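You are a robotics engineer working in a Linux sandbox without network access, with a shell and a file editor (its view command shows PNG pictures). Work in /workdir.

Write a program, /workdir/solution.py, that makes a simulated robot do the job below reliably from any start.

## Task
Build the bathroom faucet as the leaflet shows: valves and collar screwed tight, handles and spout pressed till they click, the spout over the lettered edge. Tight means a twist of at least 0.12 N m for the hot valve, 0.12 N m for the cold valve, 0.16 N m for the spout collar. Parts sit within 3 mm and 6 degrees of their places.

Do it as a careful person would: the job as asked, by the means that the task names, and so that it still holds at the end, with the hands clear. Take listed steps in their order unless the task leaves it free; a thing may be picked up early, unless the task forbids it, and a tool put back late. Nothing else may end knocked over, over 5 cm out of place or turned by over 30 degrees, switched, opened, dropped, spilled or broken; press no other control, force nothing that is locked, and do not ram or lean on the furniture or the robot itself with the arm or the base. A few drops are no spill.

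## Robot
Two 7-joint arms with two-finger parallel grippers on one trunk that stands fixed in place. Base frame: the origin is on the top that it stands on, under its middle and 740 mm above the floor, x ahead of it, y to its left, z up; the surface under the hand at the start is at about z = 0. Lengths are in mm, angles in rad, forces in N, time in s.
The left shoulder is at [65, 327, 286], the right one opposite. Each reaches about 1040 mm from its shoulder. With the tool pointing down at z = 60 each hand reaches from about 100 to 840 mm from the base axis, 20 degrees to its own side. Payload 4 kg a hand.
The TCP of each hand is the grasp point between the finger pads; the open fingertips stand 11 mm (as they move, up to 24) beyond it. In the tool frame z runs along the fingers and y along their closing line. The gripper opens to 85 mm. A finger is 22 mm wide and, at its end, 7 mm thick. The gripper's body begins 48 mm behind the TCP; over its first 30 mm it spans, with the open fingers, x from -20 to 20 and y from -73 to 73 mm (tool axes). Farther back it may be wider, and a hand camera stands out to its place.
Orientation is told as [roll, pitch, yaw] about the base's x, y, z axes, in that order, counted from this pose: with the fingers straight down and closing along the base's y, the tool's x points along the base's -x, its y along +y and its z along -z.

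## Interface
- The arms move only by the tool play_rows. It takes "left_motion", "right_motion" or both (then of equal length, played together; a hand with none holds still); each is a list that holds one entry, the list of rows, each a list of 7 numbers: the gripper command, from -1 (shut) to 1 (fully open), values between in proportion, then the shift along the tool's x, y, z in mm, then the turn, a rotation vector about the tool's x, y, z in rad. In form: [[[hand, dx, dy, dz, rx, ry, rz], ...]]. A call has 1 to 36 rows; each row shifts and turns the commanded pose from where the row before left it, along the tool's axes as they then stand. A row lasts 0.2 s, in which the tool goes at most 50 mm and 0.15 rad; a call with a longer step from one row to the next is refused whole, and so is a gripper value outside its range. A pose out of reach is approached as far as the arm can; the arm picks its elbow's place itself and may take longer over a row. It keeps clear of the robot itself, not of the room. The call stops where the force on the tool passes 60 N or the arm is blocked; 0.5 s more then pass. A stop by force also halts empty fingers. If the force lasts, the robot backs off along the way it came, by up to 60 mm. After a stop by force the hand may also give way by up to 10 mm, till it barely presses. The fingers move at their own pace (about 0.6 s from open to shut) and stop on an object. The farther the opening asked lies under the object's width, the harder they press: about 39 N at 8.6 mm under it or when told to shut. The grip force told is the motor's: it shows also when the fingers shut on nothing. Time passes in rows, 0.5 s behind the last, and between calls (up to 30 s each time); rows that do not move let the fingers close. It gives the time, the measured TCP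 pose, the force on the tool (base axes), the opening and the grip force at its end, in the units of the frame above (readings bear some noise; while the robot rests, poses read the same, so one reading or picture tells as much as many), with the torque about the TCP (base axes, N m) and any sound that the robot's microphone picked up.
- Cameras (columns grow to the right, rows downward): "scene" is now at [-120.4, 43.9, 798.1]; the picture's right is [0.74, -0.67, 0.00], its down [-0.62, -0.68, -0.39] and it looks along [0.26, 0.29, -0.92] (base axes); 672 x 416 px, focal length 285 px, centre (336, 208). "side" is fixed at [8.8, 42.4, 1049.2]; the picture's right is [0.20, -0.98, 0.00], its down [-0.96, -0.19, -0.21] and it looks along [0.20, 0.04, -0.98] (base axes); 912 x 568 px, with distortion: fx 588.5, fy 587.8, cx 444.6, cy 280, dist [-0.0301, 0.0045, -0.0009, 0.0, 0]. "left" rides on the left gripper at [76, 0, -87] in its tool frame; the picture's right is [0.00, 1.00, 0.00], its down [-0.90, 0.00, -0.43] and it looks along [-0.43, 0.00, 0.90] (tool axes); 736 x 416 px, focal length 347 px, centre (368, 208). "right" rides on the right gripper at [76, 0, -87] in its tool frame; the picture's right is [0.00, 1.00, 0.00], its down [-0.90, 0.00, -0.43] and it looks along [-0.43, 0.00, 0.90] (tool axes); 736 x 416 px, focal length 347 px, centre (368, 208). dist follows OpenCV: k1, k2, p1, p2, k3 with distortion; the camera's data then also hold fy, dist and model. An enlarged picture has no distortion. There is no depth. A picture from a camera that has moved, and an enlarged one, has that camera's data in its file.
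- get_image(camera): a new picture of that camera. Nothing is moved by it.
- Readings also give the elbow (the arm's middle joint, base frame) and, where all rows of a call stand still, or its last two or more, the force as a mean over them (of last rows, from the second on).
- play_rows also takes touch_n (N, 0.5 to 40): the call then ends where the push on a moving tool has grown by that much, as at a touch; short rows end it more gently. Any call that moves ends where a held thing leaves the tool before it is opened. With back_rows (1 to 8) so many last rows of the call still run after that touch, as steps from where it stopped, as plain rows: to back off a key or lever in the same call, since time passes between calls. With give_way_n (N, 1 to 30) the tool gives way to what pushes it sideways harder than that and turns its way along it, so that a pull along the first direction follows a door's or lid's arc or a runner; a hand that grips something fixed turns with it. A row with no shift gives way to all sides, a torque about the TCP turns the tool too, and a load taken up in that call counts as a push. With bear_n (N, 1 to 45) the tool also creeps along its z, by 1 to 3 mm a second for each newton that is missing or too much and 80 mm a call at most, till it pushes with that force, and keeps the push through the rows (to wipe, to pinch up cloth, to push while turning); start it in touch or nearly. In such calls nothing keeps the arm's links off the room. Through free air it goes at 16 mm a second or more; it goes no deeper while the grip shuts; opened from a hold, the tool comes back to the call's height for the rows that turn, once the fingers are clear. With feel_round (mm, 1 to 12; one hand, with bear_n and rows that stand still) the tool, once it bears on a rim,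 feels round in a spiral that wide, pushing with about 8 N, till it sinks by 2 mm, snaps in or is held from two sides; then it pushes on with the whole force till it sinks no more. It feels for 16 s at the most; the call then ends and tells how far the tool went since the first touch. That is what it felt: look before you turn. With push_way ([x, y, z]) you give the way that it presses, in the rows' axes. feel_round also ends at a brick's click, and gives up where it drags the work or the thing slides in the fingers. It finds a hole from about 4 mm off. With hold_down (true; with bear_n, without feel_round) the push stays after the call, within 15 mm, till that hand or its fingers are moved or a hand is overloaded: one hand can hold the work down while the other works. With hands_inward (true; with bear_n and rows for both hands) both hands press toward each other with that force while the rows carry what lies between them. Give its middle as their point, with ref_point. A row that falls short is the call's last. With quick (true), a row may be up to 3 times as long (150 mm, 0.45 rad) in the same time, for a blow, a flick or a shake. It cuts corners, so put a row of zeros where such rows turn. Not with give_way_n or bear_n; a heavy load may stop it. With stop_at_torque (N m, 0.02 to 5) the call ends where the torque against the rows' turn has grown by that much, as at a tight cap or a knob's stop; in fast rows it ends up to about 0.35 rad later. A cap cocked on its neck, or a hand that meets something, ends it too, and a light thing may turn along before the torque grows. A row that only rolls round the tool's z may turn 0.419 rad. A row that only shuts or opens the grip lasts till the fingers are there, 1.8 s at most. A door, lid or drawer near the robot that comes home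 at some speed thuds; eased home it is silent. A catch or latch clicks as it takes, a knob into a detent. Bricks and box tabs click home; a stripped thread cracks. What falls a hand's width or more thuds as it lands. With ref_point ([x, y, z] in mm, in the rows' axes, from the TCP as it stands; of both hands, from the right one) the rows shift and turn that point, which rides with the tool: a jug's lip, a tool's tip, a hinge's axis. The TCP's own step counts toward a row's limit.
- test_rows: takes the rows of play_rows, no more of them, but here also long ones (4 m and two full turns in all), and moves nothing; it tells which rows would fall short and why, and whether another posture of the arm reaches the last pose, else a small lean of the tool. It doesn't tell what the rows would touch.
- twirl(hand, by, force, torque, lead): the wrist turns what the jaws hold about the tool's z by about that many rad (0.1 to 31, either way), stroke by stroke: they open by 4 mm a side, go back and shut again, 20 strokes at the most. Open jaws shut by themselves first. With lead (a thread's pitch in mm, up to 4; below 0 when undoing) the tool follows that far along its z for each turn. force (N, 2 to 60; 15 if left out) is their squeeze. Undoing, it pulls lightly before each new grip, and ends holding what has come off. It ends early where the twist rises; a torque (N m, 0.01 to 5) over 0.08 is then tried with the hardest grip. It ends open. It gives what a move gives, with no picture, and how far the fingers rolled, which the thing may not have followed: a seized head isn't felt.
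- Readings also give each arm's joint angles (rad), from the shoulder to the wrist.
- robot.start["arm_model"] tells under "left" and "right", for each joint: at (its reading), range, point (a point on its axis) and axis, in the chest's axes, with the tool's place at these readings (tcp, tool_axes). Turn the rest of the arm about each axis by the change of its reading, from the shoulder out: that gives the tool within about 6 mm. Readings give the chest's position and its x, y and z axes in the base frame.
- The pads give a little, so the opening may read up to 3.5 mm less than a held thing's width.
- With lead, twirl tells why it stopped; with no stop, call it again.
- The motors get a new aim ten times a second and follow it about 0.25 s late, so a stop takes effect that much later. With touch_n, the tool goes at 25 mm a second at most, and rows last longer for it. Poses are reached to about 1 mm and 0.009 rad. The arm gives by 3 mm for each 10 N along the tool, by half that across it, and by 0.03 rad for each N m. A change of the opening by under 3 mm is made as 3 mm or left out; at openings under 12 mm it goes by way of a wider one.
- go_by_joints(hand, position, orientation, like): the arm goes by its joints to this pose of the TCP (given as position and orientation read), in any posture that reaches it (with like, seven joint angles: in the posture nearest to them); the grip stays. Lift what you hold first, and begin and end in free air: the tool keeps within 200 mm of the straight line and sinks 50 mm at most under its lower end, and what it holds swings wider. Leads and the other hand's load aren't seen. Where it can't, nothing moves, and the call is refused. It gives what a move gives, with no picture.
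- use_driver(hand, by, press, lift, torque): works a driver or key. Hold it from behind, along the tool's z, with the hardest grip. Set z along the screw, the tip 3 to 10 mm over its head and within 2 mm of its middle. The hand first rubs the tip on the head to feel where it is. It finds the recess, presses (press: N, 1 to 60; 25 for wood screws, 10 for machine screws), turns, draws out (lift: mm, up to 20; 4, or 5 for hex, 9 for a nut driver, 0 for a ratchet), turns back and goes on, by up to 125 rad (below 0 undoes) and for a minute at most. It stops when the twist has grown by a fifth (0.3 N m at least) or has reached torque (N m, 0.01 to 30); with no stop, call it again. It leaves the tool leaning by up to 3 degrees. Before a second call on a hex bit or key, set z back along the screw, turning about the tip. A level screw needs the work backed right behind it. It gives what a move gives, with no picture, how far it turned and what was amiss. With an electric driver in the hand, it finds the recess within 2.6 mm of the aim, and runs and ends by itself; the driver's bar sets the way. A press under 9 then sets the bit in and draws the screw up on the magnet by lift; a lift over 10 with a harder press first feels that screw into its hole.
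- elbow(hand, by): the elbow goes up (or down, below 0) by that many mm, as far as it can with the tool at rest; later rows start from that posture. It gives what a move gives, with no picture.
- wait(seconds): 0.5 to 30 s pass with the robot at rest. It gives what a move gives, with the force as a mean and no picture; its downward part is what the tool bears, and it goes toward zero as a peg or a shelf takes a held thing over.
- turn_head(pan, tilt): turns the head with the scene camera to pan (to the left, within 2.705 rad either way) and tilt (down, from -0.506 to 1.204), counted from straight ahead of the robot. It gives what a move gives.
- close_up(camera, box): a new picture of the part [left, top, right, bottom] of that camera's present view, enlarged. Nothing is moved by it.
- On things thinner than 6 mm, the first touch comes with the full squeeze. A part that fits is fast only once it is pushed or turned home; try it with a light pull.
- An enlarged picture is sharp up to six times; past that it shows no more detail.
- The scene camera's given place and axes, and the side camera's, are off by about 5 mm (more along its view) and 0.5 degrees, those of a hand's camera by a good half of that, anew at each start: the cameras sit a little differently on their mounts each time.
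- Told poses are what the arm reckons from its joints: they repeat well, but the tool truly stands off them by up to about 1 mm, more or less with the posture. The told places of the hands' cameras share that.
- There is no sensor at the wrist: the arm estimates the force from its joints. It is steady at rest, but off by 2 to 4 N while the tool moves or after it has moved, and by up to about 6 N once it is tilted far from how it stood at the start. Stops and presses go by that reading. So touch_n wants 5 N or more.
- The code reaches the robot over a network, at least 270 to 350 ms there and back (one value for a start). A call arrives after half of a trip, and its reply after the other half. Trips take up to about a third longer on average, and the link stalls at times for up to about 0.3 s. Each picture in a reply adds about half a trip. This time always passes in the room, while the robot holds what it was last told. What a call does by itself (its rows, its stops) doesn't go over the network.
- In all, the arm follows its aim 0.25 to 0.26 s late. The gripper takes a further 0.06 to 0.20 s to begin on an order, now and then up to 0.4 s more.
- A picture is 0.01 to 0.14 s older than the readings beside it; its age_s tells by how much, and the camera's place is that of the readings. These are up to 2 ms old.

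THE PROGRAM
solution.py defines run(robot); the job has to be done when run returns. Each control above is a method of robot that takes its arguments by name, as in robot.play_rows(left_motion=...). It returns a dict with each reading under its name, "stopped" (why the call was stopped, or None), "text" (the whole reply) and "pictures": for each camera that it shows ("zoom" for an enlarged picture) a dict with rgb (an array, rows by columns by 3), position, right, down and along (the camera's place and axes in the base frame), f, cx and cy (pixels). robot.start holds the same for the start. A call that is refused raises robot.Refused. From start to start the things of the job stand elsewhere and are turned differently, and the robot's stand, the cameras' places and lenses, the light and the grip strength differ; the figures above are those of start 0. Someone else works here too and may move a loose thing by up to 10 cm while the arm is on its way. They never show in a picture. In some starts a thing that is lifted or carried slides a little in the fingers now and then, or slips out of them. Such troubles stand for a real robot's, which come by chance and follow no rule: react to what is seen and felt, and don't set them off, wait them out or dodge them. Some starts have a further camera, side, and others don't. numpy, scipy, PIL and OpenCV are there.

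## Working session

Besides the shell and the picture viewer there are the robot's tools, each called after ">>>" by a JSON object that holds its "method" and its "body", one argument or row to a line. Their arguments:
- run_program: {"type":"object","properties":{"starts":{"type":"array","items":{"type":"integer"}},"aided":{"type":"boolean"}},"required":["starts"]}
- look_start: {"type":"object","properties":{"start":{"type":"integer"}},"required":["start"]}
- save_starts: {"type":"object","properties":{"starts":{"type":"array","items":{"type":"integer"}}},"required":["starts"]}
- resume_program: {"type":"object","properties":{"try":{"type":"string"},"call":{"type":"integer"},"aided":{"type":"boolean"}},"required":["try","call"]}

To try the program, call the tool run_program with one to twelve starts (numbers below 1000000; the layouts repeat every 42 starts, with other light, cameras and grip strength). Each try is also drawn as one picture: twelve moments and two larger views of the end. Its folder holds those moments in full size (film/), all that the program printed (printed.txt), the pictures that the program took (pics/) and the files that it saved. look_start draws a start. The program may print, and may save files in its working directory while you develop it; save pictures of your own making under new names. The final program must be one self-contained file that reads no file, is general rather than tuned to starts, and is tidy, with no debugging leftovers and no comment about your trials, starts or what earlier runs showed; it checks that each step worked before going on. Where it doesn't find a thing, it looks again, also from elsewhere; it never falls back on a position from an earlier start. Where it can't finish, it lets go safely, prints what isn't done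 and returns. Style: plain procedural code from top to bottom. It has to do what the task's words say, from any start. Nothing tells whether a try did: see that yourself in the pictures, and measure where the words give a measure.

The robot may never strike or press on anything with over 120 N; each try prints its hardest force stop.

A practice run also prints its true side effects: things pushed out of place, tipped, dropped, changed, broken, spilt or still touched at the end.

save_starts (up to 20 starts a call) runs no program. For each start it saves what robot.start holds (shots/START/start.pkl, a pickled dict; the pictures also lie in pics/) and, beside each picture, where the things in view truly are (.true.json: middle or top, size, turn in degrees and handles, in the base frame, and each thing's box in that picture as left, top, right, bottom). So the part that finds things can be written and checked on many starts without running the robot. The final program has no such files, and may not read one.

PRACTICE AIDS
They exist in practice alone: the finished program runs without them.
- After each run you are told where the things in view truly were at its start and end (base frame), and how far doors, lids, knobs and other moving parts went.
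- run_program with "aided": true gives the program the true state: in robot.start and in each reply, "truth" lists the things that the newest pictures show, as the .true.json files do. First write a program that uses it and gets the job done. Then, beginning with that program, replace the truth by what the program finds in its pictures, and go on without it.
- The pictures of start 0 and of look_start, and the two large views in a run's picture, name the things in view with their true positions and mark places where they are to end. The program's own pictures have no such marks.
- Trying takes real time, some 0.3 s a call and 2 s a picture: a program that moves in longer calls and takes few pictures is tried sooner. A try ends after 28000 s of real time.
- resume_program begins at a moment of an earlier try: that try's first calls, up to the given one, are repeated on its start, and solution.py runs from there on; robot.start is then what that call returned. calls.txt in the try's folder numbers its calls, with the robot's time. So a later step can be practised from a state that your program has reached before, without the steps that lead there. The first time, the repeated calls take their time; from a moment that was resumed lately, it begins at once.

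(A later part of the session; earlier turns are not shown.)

```bash
cd /workdir; sed -n 1,520p solution.py
```

```text
"""Build the bathroom faucet: valves, collar, covers, handles, plug rod, spout.

Lengths are in mm and angles in rad.  A pose is a 4 x 4 matrix in the base frame.  A part's frame
has its origin in the middle of its lower end and z along its axis.  The plate's frame lies on the
table under the middle port, with x away from the lettered edge and y toward HOT.
"""
import contextlib
import functools
import itertools
import math
import re
from types import SimpleNamespace

import cv2
import numpy as np
from scipy.spatial.transform import Rotation

HANDS = ("left", "right")
ROUND = ("hot valve", "cold valve", "collar", "first cover", "second cover", "hot handle", "cold handle", "rod")
PARTS = ROUND + ("spout",)
BLOCKS = ("spout block", "valve block")
X, Y, Z = np.eye(3)
TOOL_DOWN = np.diag([-1.0, 1.0, -1.0])
FULL_WIDTH = 85.2

# Solids of each kind of thing: (x, y, z from, z to, half length, half width, corner radius).
SOLIDS = {
    "valve": [(0, 0, 0, 12, 9.2, 9.2, 9.2), (0, 0, 12, 28, 11.9, 11.9, 11.9), (0, 0, 28, 52, 4, 4, 4)],
    "collar": [(0, 0, 0, 26.5, 19, 19, 19)],
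    "cover": [(0, 0, 0, 37.3, 20, 20, 20)],
    "handle": [(0, 0, 0, 26, 19, 19, 19)],
    "rod": [(0, 0, 0, 55, 2.5, 2.5, 2.5), (0, 0, 55, 73, 7.5, 7.5, 7.5)],
    "spout end": [(0, 0, 0, 29, 7.7, 7.7, 7.7), (0, 0, 29, 35.8, 12, 12, 12), (0, 0, 35.8, 104, 7.9, 7.9, 7.9)],
    "plate": [(0, 0, 0, 18, 65, 130, 0), (0, 0, 18, 38, 28, 103, 28), (38, 0, 18, 38, 15, 15, 0),
              (0, 75, 38, 52, 16, 16, 16), (0, -75, 38, 52, 16, 16, 16),
              (0, 0, 38, 60, 13.3, 13.3, 13.3), (38, 0, 38, 68, 6.5, 6.5, 6.5)],
    "valve block": [(0, 0, 0, 20, 30, 60, 0)],
    "spout block": [(0, 0, 0, 34, 45, 70, 0)],
    "leaflet": [(48, 0, 0, 297, 48, 210, 0)],
    "wall": [(500, 0, -700, 2000, 500, 3000, 0)],
}
SOLIDS["spout"] = SOLIDS["spout end"] + [(70, 0, 89, 105.7, 9.5, 9.5, 9.5)]
LABELS = [(-46, y, 18, 18.2, 10, 25, 0) for y in (75, -75)]
MIDDLES = {"collar": (0, 0, 13), "handle": (0, 0, 13), "rod": (0, 0, 55), "spout": (25, 0, 90)}
# What shows in pictures: rims (x, y, z, radius), round walls (colour, x, y, z from, z to, radius) and
# rings on flat faces (colour, x, y, z, radius, facing up or down).  "tint" is red for hot and blue for cold.
RIMS = {
    "valve": [(0, 0, 0, 8.5), (0, 0, 52, 3.6), (0, 0, 28, 4), (0, 0, 12, 9.2)],
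    "collar": [(0, 0, 26.5, 10), (0, 0, 26.5, 18.1), (0, 0, 25, 8.5), (0, 0, 25.5, 19), (0, 0, 0.5, 19), (0, 0, 0, 15)],
    "cover": [(0, 0, 37.3, 5), (0, 0, 37.3, 18.5), (0, 0, 35.7, 20), (0, 0, 0.5, 20), (0, 0, 0, 17)],
    "handle": [(0, 0, 26, 10), (0, 0, 25.8, 16), (0, 0, 22.8, 19), (0, 0, 0.5, 19), (0, 0, 0, 4.5)],
    "rod": [(0, 0, 73, 5.45), (0, 0, 70.8, 7.45), (0, 0, 56.7, 7.45), (0, 0, 0, 2)],
    "spout": [(0, 0, 35.8, 12), (0, 0, 29, 12), (0, 0, 2.2, 7.7), (70, 0, 105.7, 9.5), (70, 0, 89, 9.5)],
    "spout end": [(0, 0, z, r) for z, r in ((2.2, 7.7), (9.3, 7.8), (16.4, 7.8), (29, 12), (35.8, 12), (37.8, 10), (37.8, 7.9))],
    "plate": [(0, y, z, r) for y in (75, -75) for z, r in ((52, 10.45), (52, 15), (51, 9.45), (51, 16))]
    + [(0, 0, 60, 8.95), (0, 0, 60, 12.3), (0, 0, 59, 7.95), (0, 0, 59, 13.3), (38, 0, 68.1, 4.43), (38, 0, 68.1, 6.57)]
    + [(x, y, 19.7, 3.6) for x in (53, -53) for y in (118, -118)],
}
WALLS = {
    "valve": [("tint", 0, 0, 13, 27, 12.3), ("brass", 0, 0, 1, 12, 9.2), ("brass", 0, 0, 29, 51, 4)],
    "collar": [("black", 0, 0, 1, 25, 19)],
    "cover": [("grey", 0, 0, 1, 35, 20)],
    "handle": [("tint", 0, 0, 1, 22, 19)],
    "rod": [("grey", 0, 0, 57, 70.5, 7.45), ("grey", 0, 0, 1, 56, 2.55)],
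    "spout": [("grey", 0, 0, 40, 103.7, 7.9), ("grey", 70, 0, 89, 105, 9.5), ("brass", 0, 0, 1, 28, 7.7)],
    "spout end": [("brass", 0, 0, 1, 28, 7.7), ("grey", 0, 0, 40, 62, 7.9)],
}
FACES = {
    "valve": [("tint", 0, 0, 28, 8, 1), ("brass", 0, 0, 52, 1, 1)],
    "collar": [("black", 0, 0, 26.5, 14, 1), ("black", 0, 0, 0, 17, -1)],
    "cover": [("grey", 0, 0, 37.3, 9, 1), ("grey", 0, 0, 37.3, 15, 1), ("grey", 0, 0, 0, 18.5, -1)],
    "handle": [("tint", 0, 0, 26, 13.5, 1), ("grey", 0, 0, 26, 5, 1), ("tint", 0, 0, 0, 12, -1), ("tint", 0, 0, 0, 8, -1)],
    "rod": [("grey", 0, 0, 73, 2.5, 1)],
    "plate": [("brass", 0, 0, 60, 10.5, 1), ("brass", 0, 75, 52, 12.7, 1), ("brass", 0, -75, 52, 12.7, 1),
              ("red", -46, 75, 18, 8, 1), ("blue", -46, -75, 18, 8, 1)]
    + [("grey", x, y, 18, 6, 1) for x, y in ((-48, 0), (-35, 116), (-35, -116), (52, 95), (52, -95))],
    "valve block": [("wood", 0, y, 20, 24, 1) for y in (-30, 30)],
    "spout block": [("wood", x, y, 34, 12, 1) for x in (-27, 27) for y in (-52, 0, 52)],
    "leaflet": [("grey", 0.505 * z, y, z, 1, 1) for z in (12, 130, 250) for y in (0, -195, -100, 100, 195)]
    + [("table", -30, y, 0, 10, 1) for y in (-170, -60, 60, 170)],
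}
for block in BLOCKS:
    FACES[block] += [("table", x * (SOLIDS[block][0][4] + 28), y * (SOLIDS[block][0][5] + 28), 0, 6, 1)
                     for x, y in ((1, 0), (-1, 0), (0, 1), (0, -1))]
HUES = {"red": (2, 15), "blue": (215, 20), "brass": (42, 22), "wood": (31, 14)}
# How finely each kind of thing is looked for (mm), and in how many headings.
GRAINS = {"valve": (3, 24), "collar": (3, 16), "cover": (3, 16), "handle": (3, 16), "rod": (2.5, 48), "spout": (4, 48),
          "plate": (7, 72), "valve block": (5, 36), "spout block": (5, 48), "leaflet": (12, 90)}
# Heights at which a fallen part may lie: the table, the plate or the valve block, the deck or the spout block.
LEVELS = (0, 19, 36)
LEAFLET_LEAN, HEX_CORNER, BEND_MIDDLE, BEND_RADIUS, BLOCK_HOLE = 0.468, 13.4, (35, 0, 103.7), 35, (0, 37, 5)
MAST_FOOT = [(0, 0, 0, 45, 50, 50, 50), (0, 0, 45, 125, 40, 35, 20), (-15, 0, 92, 125, 85, 28, 10)]
HEAD = [(-60, 0, 680, 900, 150, 150, 140)]

# Where a part is gripped: height on its axis, width there, lowest height for a fingertip, how far the
# tool may be off its axis when it is fitted, and whether it can be stood on the table.
GRIPS = {kind: SimpleNamespace(height=h, width=w, lowest=low, slant=slant, stands=stands)
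         for kind, h, w, low, slant, stands in [
             ("valve", 20, 26.5, 7, 1.25, False), ("collar", 16, 38, 6, 0.3, True), ("cover", 24, 40, 14, 0.55, True),
             ("handle", 16, 38, 6, 0.55, True), ("rod", 66, 15, 56, 1.0, False), ("spout", 92, 16, 80, 1.0, False),
             ("lying spout", 78, 16, 50, 1.0, False), ("bend", 0, 17.5, -99, 0, False)]}
# Where a part goes in the plate's frame: x, y, and the height of its lower end where it enters, where it
# comes to rest by itself, and where it is home.
SEATS = {name: SimpleNamespace(x=x, y=y, entry=entry, rest=rest, home=home) for name, x, y, entry, rest, home in [
    ("hot valve", 0, 75, 52, 46, 40), ("cold valve", 0, -75, 52, 46, 40), ("collar", 0, 0, 60, 46, 38),
    ("first cover", 0, 75, 92, 38, 38), ("second cover", 0, -75, 92, 38, 38), ("hot handle", 0, 75, 92, 78, 77),
    ("cold handle", 0, -75, 92, 78, 77), ("rod", 38, 0, 68, 38, 38), ("spout", 0, 0, 64, 37.6, 36.3)]}
PITCHES, TWIST = {"valve": 1.5, "collar": 2.0}, 0.35
# The robot keeps these balls of the hand off its own mast and feet, whatever the opening.
GUARD = np.array([(0, 48, 4, 9), (0, -48, 4, 9), (0, 60, -40, 21), (0, -60, -40, 21), (0, 45, -70, 30),
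                  (0, -45, -70, 30), (80, 0, -99, 23), (0, 0, -120, 56), (0, 0, -190, 56)], float)
TURNS = np.arange(24) * math.pi / 12
LEANS = (0, 0.79, -0.79, 0.26, -0.26, 0.52, -0.52, 0.66, -0.66, 0.92, -0.92)
HOVER, JAW_ROOM, SURE = 60.0, 11.0, 0.4
PARKED = np.array([0, -0.35, 0, 0.9, 0, 1.3, 1.57])

MOUNT = np.array([[0, -0.90283, -0.43001, 76.3], [1, 0, 0, 0], [0, -0.43001, 0.90283, -86.8], [0, 0, 0, 1]])

S = SimpleNamespace()


class Trouble(Exception):
    """A step did not work out."""


# ---------------------------------------------------------------- geometry

def unit(v):
    v = np.asarray(v, float)
    return v / np.maximum(np.linalg.norm(v, axis=-1, keepdims=True), 1e-9)


def rot(vector):
    return cv2.Rodrigues(np.asarray(vector, float))[0]


def rotvec(matrix):
    return Rotation.from_matrix(matrix).as_rotvec()


def frame(at=(0, 0, 0), axes=None):
    pose = np.eye(4)
    pose[:3, 3] = at
    if axes is not None:
        pose[:3, :3] = axes
    return pose


def flat(x, y, yaw=0.0, z=0.0):
    return frame((x, y, z), rot(Z * yaw))


def inverse(pose):
    return frame(-pose[:3, :3].T @ pose[:3, 3], pose[:3, :3].T)


def apply(pose, points):
    return np.asarray(points, float) @ pose[:3, :3].T + pose[:3, 3]


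def moved(pose, shift):
    return frame(shift) @ pose


def turned(pose, vector, about):
    """The pose turned by a rotation vector about a point, both in the base frame."""
    return frame(about) @ frame(axes=rot(vector)) @ frame(-np.asarray(about, float)) @ pose


def heading(vector):
    return math.atan2(vector[1], vector[0])


def wrap(angle):
    return (angle + math.pi) % (2 * math.pi) - math.pi


def angle_between(a, b):
    return math.acos(float(np.clip(unit(a) @ unit(b), -1, 1)))


def turn_onto(a, b):
    """The shortest rotation vector that takes direction a to direction b."""
    return unit(np.cross(a, b)) * angle_between(a, b)


def gap(a, b):
    """Distance and angle between two poses."""
    return np.linalg.norm(a[:3, 3] - b[:3, 3]), np.linalg.norm(rotvec(a[:3, :3].T @ b[:3, :3]))


def placed(pose, solids):
    return [(pose @ frame((x, y, (z0 + z1) / 2)), (hx, hy, (z1 - z0) / 2, r))
            for x, y, z0, z1, hx, hy, r in solids]


def rod_between(a, b, radius):
    axes = rot(turn_onto(Z, b - a + [1e-6, 0, 0]))
    return frame((a + b) / 2, axes), (radius, radius, np.linalg.norm(b - a) / 2, radius)


def distance(solids, points):
    """Signed distance from each point to the nearest solid."""
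    flat_points = np.asarray(points, float).reshape(-1, 3)
    best = np.full(len(flat_points), 100.0)
    for pose, (hx, hy, hz, r) in solids:
        offset = flat_points - pose[:3, 3]
        near = np.flatnonzero((np.abs(offset) < np.abs(pose[:3, :3]) @ (hx, hy, hz) + 100).all(1))
        q = np.abs(offset[near] @ pose[:3, :3]) - (hx - r, hy - r, hz)
        side = np.hypot(*np.maximum(q[:, :2], 0).T) + np.minimum(q[:, :2].max(1), 0) - r
        d = np.hypot(np.maximum(side, 0), np.maximum(q[:, 2], 0)) + np.minimum(np.maximum(side, q[:, 2]), 0)
        best[near] = np.minimum(best[near], d)
    return best.reshape(np.shape(points)[:-1])


def kind_of(name):
    return name if name in SOLIDS else name.split()[-1]


def middle_of(name, pose):
    return pose[..., :3, 3] + pose[..., :3, :3] @ MIDDLES.get(kind_of(name), (0, 0, 20))


def solids_of(name, pose):
    if name == "leaflet":
        pose = pose @ frame(axes=rot(Y * LEAFLET_LEAN))
    bend = [apply(pose, BEND_MIDDLE + BEND_RADIUS * (X * math.cos(a) + Z * math.sin(a)))
            for a in np.linspace(0, math.pi, 8) if name == "spout"]
    return placed(pose, SOLIDS[kind_of(name)]) + [rod_between(a, b, 7.3) for a, b in zip(bend, bend[1:])]


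def things_about(skip=()):
    return [s for name, pose in S.things.items() if name not in skip for s in solids_of(name, pose)]


# ---------------------------------------------------------------- the arms: kinematics and clearance

def arm_model(hand):
    """Joint axes and tool of one arm with all joints at zero, in the base frame."""
    told = S.robot.start["arm_model"][hand]
    pose = frame(S.robot.start["chest position"], np.array(S.robot.start["chest axes"]).T)
    points, axes = [], []
    for at, point, axis in zip(told["at"], told["point"], told["axis"]):
        points.append(apply(pose, point))
        axes.append(pose[:3, :3] @ unit(axis))
        pose = pose @ turned(np.eye(4), -at * unit(axis), point)
    points, axes = np.array(points), np.array(axes)
    tool = pose @ frame(told["tcp"], np.array(told["tool_axes"]).T)
    tool[:3, :3] = Rotation.from_matrix(tool[:3, :3]).as_matrix()
    limits = np.array(told["range"]) + np.outer([0.12, 0.1, 0.12, 0.04, 0.12, 0.06, 0.1], [1, -1])
    limits[[3, 5], 0] = 0.18
    return SimpleNamespace(points=points, axes=axes, tool=tool, limits=limits, signs=np.sign(axes.sum(1)),
                           shoulder=np.r_[points[0, :2], points[1, 2]], upper=points[3, 2] - points[1, 2],
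                           fore=points[5, 2] - points[3, 2], wrist=tool[2, 3] - points[5, 2])


def forward(hand, q):
    """Tool poses, joint places and joint axes for rows of joint angles."""
    arm = S.arms[hand]
    q = np.atleast_2d(q)
    pose = np.tile(np.eye(4), (len(q), 1, 1))
    points, axes = [], []
    for point, axis, angle in zip(arm.points, arm.axes, q.T):
        points.append(pose[:, :3, :3] @ point + pose[:, :3, 3])
        axes.append(pose[:, :3, :3] @ axis)
        step = np.tile(np.eye(4), (len(q), 1, 1))
        step[:, :3, :3] = Rotation.from_rotvec(np.outer(angle, axis)).as_matrix()
        step[:, :3, 3] = point - step[:, :3, :3] @ point
        pose = pose @ step
    return pose @ arm.tool, np.stack(points, 1), np.stack(axes, 1)


def polish(hand, q, poses, rounds=3):
    """Newton steps that bring rows of joint angles to their poses; also tells which got there."""
    for last in [False] * rounds + [True]:
        tool, points, axes = forward(hand, q)
        miss = np.c_[(poses[:, :3, 3] - tool[:, :3, 3]) / 300,
                     rotvec(poses[:, :3, :3] @ tool[:, :3, :3].transpose(0, 2, 1))]
        if last:
            limits = S.arms[hand].limits
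            return q, (np.abs(miss).max(1) < 0.004) & ((q > limits[:, 0]) & (q < limits[:, 1])).all(1)
        jac = np.concatenate([np.cross(axes, tool[:, None, :3, 3] - points) / 300, axes], 2)
        pull = np.linalg.solve(jac.transpose(0, 2, 1) @ jac + 1e-4 * np.eye(6), miss[..., None])
        q = q + np.clip((jac @ pull)[..., 0], -0.4, 0.4)


def zyz(matrices, sign):
    b = sign * np.arccos(np.clip(matrices[:, 2, 2], -1, 1))
    a = np.arctan2(sign * matrices[:, 1, 2], sign * matrices[:, 0, 2])
    c = np.arctan2(sign * matrices[:, 2, 1], -sign * matrices[:, 2, 0])
    return np.c_[a, b, c]


def in_reach(hand, poses):
    """A quick test by the distance from shoulder to wrist."""
    arm = S.arms[hand]
    span = np.linalg.norm(poses[..., :3, 3] - arm.wrist * poses[..., :3, 2] - arm.shoulder, axis=-1)
    most, least = np.sqrt(arm.upper ** 2 + arm.fore ** 2 + 2 * arm.upper * arm.fore * np.cos(arm.limits[3]))
    return (span > least) & (span < most)


def postures(hand, pose):
    """Joint angles that put the tool at the pose, with the elbow up or swung a little aside."""
    arm = S.arms[hand]
    if not in_reach(hand, pose):
        return np.zeros((0, 7))
    reach = pose[:3, 3] - arm.wrist * pose[:3, 2] - arm.shoulder
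    span, along = np.linalg.norm(reach), unit(reach)
    lift = math.acos((arm.upper ** 2 + span ** 2 - arm.fore ** 2) / (2 * arm.upper * span))
    up = unit(Z - along * along[2])
    swing = np.array([0.01, -0.3, 0.3, -0.6, 0.6, -0.9, 0.9])[:, None]
    upper = math.cos(lift) * along + math.sin(lift) * (np.cos(swing) * up + np.sin(swing) * np.cross(along, up))
    fore = unit(reach - arm.upper * upper)
    hinge = unit(np.cross(upper, fore))
    upper_axes = np.stack([np.cross(hinge, upper), hinge, upper], 2)
    fore_axes = np.stack([np.cross(hinge, fore), hinge, fore], 2)
    bend = np.arccos((upper * fore).sum(1))
    wrist = fore_axes.transpose(0, 2, 1) @ pose[:3, :3] @ arm.tool[:3, :3].T
    q = np.vstack([np.c_[zyz(upper_axes, s), bend, zyz(wrist, 1)] for s in (1, -1)])
    q, ok = polish(hand, q * arm.signs, np.tile(pose, (len(q), 1, 1)))
    return q[ok]


def fingertip(width):
    """How far the fingertips stand beyond the TCP at this opening."""
    return math.sqrt(57 ** 2 - (width / 2 - 5.2) ** 2) - 32.4


def hand_balls(width):
    """Balls (x, y, z, radius) in the tool frame that cover the hand, a safety margin included."""
    a, tip = width / 2, fingertip(width)
    finger = [(x, a + 3.7, tip - back, 4.4) for x in (-7.3, 0, 7.3) for back in (3.7, 10, 17, 25, 33)]
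    finger += [(x, a + y, tip - 0.3, 0.5) for x in (-10.7, 10.7) for y in (0.5, 7)]
    for x in (-10, 10):
        finger += [(x, a + 18, tip - 49, 14), (x, a + 4, tip - 50, 11), (0.6 * x, a / 2 + 39, -55, 14),
                   (0.6 * x, 60, tip - 98, 15), (x, a / 2 + 14, -52, 12)]
    body = [(0, y, -68, 24) for y in (-24, 0, 24)]
    body += [(0, 0, z, 46) for z in (-105, -135, -165, -195, -230)] + [(0, 0, -270, 58), (0, 0, -310, 62)]
    body += [(-42, 0, -100, 29), (80, 0, -99, 25), (50, 0, -115, 16)] + [(58, y, -152, 24) for y in (-28, 0, 28)]
    return np.array(finger + [(x, -y, z, r) for x, y, z, r in finger] + body)


def load_balls(name, in_tool):
    """Balls in the tool frame that cover a held part."""
    return np.array([(*apply(pose, (0, 0, z)), 1.1 * r) for pose, (_, _, half, r) in solids_of(name, in_tool)
                     for z in np.linspace(-1, 1, int(2 * half / max(r, 6)) + 2) * max(half - 0.6 * r, 0)])


def arm_solids(hand, posture):
    tool, points, _ = forward(hand, posture)
    chain = [S.arms[hand].shoulder, points[0, 3], points[0, 5], apply(tool[0], (0, 0, -160))]
    return [rod_between(a, b, 52) for a, b in zip(chain, chain[1:])] + placed(tool[0], [(15, 0, -170, 25, 82, 75, 40)])


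def trunk_solids():
    solids = placed(np.eye(4), MAST_FOOT) + [rod_between(np.array([0, 0, 110]), np.array([-150, 0, 690]), 30)]
    for arm in S.arms.values():
        x, y, z = arm.shoulder
        solids += placed(np.eye(4), [(x, y, 0, z, 47, 47, 47), (x, y, z - 70, z + 50, 62, 62, 62)])
    return solids


def other(hand):
    return HANDS[hand == "left"]


def robot_about(hand, posture=None):
    """Trunk, head and the whole other arm, as it stands or in the given posture."""
    posture = joints(other(hand)) if posture is None else posture
    return trunk_solids() + placed(np.eye(4), HEAD) + arm_solids(other(hand), posture)


def tool_clearance(poses, balls, solids):
    """The least gap between the balls and the solids or the table, for each tool pose."""
    at, guard = (poses[:, None, :3, 3] + b[:, :3] @ poses[:, :3, :3].transpose(0, 2, 1) for b in (balls, GUARD))
    return np.minimum((np.minimum(distance(solids, at), at[..., 2]) - balls[:, 3]).min(1),
                      (distance(S.posts, guard) - GUARD[:, 3]).min(1))


def arm_clearance(hand, q, balls, solids):
    """The same for rows of joint angles, in two columns: for the links and for the hand."""
    tool, points, _ = forward(hand, q)
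    shoulder, elbow, wrist = S.arms[hand].shoulder, points[:, 3], points[:, 5]
    links = [shoulder + t * (elbow - shoulder) for t in np.linspace(0.42, 1, 5)]
    links += [elbow + t * (wrist - elbow) for t in np.linspace(0.2, 1, 5)]
    links = np.stack(links, 1)
    free = (np.minimum(distance(solids, links), links[..., 2]) - 66).min(1)
    at = tool[:, None, :3, 3] + balls[:, :3] @ tool[:, :3, :3].transpose(0, 2, 1) - shoulder
    upper = unit(elbow - shoulder)[:, None]
    t = np.clip((at * upper).sum(2, keepdims=True), 0, S.arms[hand].upper)
    own = (np.linalg.norm(at - t * upper, axis=2) - balls[:, 3] - 52).min(1)
    return np.c_[free, np.minimum(own, tool_clearance(tool, balls, solids))]


def between(a, b, step=25.0, turn=0.2):
    """Poses along the straight way from a to b, without a."""
    far, angle = gap(a, b)
    n = max(1, math.ceil(far / step), math.ceil(angle / turn))
    vector = rotvec(a[:3, :3].T @ b[:3, :3])
    return [frame(a[:3, 3] + t * (b[:3, 3] - a[:3, 3]), a[:3, :3] @ rot(t * vector)) for t in np.arange(1, n + 1) / n]


def best_posture(hand, poses, balls, solids):
    """The best posture at the first pose from which the tool can follow the others, with its cost."""
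    q = start = postures(hand, poses[0])
    if not len(q):
        return None
    arm = S.arms[hand]
    free, slack = arm_clearance(hand, q, balls, solids).min(1), np.full(len(q), 0.4)
    for pose in [p for a, b in zip(poses, poses[1:]) for p in between(a, b, 25, 0.3)]:
        q, ok = polish(hand, q, np.tile(pose, (len(q), 1, 1)))
        free = np.where(ok, np.minimum(free, arm_clearance(hand, q, balls, solids).min(1)), -1)
        slack = np.minimum(slack, np.minimum(q - arm.limits[:, 0], arm.limits[:, 1] - q).min(1))
    if free.max() < 0:
        return None
    height = forward(hand, start)[1][:, 3, 2]
    cost = (0.15 * np.abs(start - joints(hand)).max(1) + 0.1 * np.abs(start[:, [2, 4]]).sum(1) + 2 * (0.4 - slack)
            + (height.max() - height) / 300 + 1 / (1 + np.maximum(free, 0)) + 100 * (free < 0))
    return start[cost.argmin()], cost.min()


def joint_line(a, b, step=0.03):
    return np.linspace(a, b, max(2, math.ceil(np.abs(b - a).max() / step) + 1))


def raised(hand, q, shift):
    """The posture reached by shifting the tool, as a list that is empty if there is none."""
    pose = forward(hand, q)[0][0]
    for at in between(pose, moved(pose, shift)):
        (q,), ok = polish(hand, q[None], at[None], 2)
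    return [q] if ok[0] else []


def grow(hand, start, goal, clear):
    """Grow trees of free postures from start and goal till they meet; gives the way between them, or None."""
    trees, low, high = ([[start]], [[goal]]), *S.arms[hand].limits.T

    def reach_out(tree, target, most):
        way = min(tree, key=lambda way: np.linalg.norm((way[-1] - target) * (3, 3, 2, 2, 1, 1, 0.5)))
        q = joint_line(way[-1], target)[:most]
        count = np.r_[clear(q), False].argmin()
        tree += [way + [q[k]] for k in range(count - 1, 2, -12)]
        return way + [q[max(count - 1, 0)]], count == len(q)

    for attempt in range(500):
        mine, theirs = trees[attempt % 2], trees[1 - attempt % 2]
        base = mine[S.random.integers(len(mine))][-1]
        targets = raised(hand, base, 50 * (S.random.normal(size=3) + Z)) * (attempt % 6 < 2)
        wander = (PARKED if attempt % 6 < 4 else base) + S.random.uniform(-1, 1, 7) * (1.6, 0.9, 1, 0.9, 1, 0.9, 2.5)
        out, _ = reach_out(mine, (targets or [np.clip(wander, low, high)])[0], 35)
        back, met = reach_out(theirs, out[-1], None)
        if met:
            return (out + back[-2::-1])[::-1 if attempt % 2 else 1]
    return None


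def route(hand, goal, balls, solids):
    """Postures that lead clear of everything from the present one to the goal."""
    start = joints(hand)
    room, ends = arm_clearance(hand, np.array([start, goal]), balls, solids), forward(hand, [start, goal])[0][:, :3, 3]

    def clear(q):
        away = np.linalg.norm(forward(hand, q)[0][:, None, :3, 3] - ends, axis=2)
        need = (room - 1.5 + care * away[..., None]).min(1)
        return (arm_clearance(hand, q, balls, solids) > np.minimum(need, (0, 7 + 45 * care))).all(1)

    def passable(way):
        return all(clear(joint_line(a, b)).all() for a, b in zip(way, way[1:]))

    middles = [[]]
    for rise in (40, 90, 160, 240):
        first, middle, last = (raised(hand, q, Z * rise) for q in (start, (start + goal) / 2, goal))
        middles += [middle, first, last, first + last]
    for care in (0.15, 0.06, 0.02):
        ways = ([start, *middle, goal] for middle in middles)
        way = next(filter(passable, ways), None) or grow(hand, start, goal, clear)
        if way:
            short = [start]
            while len(way) > 1:
                way = way[next(k for k in range(len(way) - 1, 0, -1) if k == 1 or passable([way[0], way[k]])):]
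                short.append(way[0])
            return short[1:]
    raise Trouble(f"no free way for the {hand} arm")


# ---------------------------------------------------------------- moving

def call(control, **arguments):
    reply = getattr(S.robot, control)(**arguments)
    if "left_position" in reply:
        S.now = reply
    S.clicks += len(re.findall("heard:.*(?:snap|click)", reply["text"]))
    return reply


def joints(hand):
    return np.array(S.now[hand + "_joint angles"], float)


def opening(hand):
    return S.now[hand + "_gripper_width"]


def force(hand):
    return np.array(S.now[hand + "_force"], float)


def tool_pose(hand):
    return frame(S.now[hand + "_position"],
                 Rotation.from_euler("xyz", S.now[hand + "_orientation"]).as_matrix() @ TOOL_DOWN)


def rows_through(hand, poses, step=45.0, turn=0.13):
    rows, at = [], S.aim[hand]
    for goal in poses:
        for pose in between(at, goal, step, turn):
            change = inverse(at) @ pose
            rows.append([S.grip[hand], *change[:3, 3].tolist(), *rotvec(change[:3, :3]).tolist()])
            at = pose
    return rows
```

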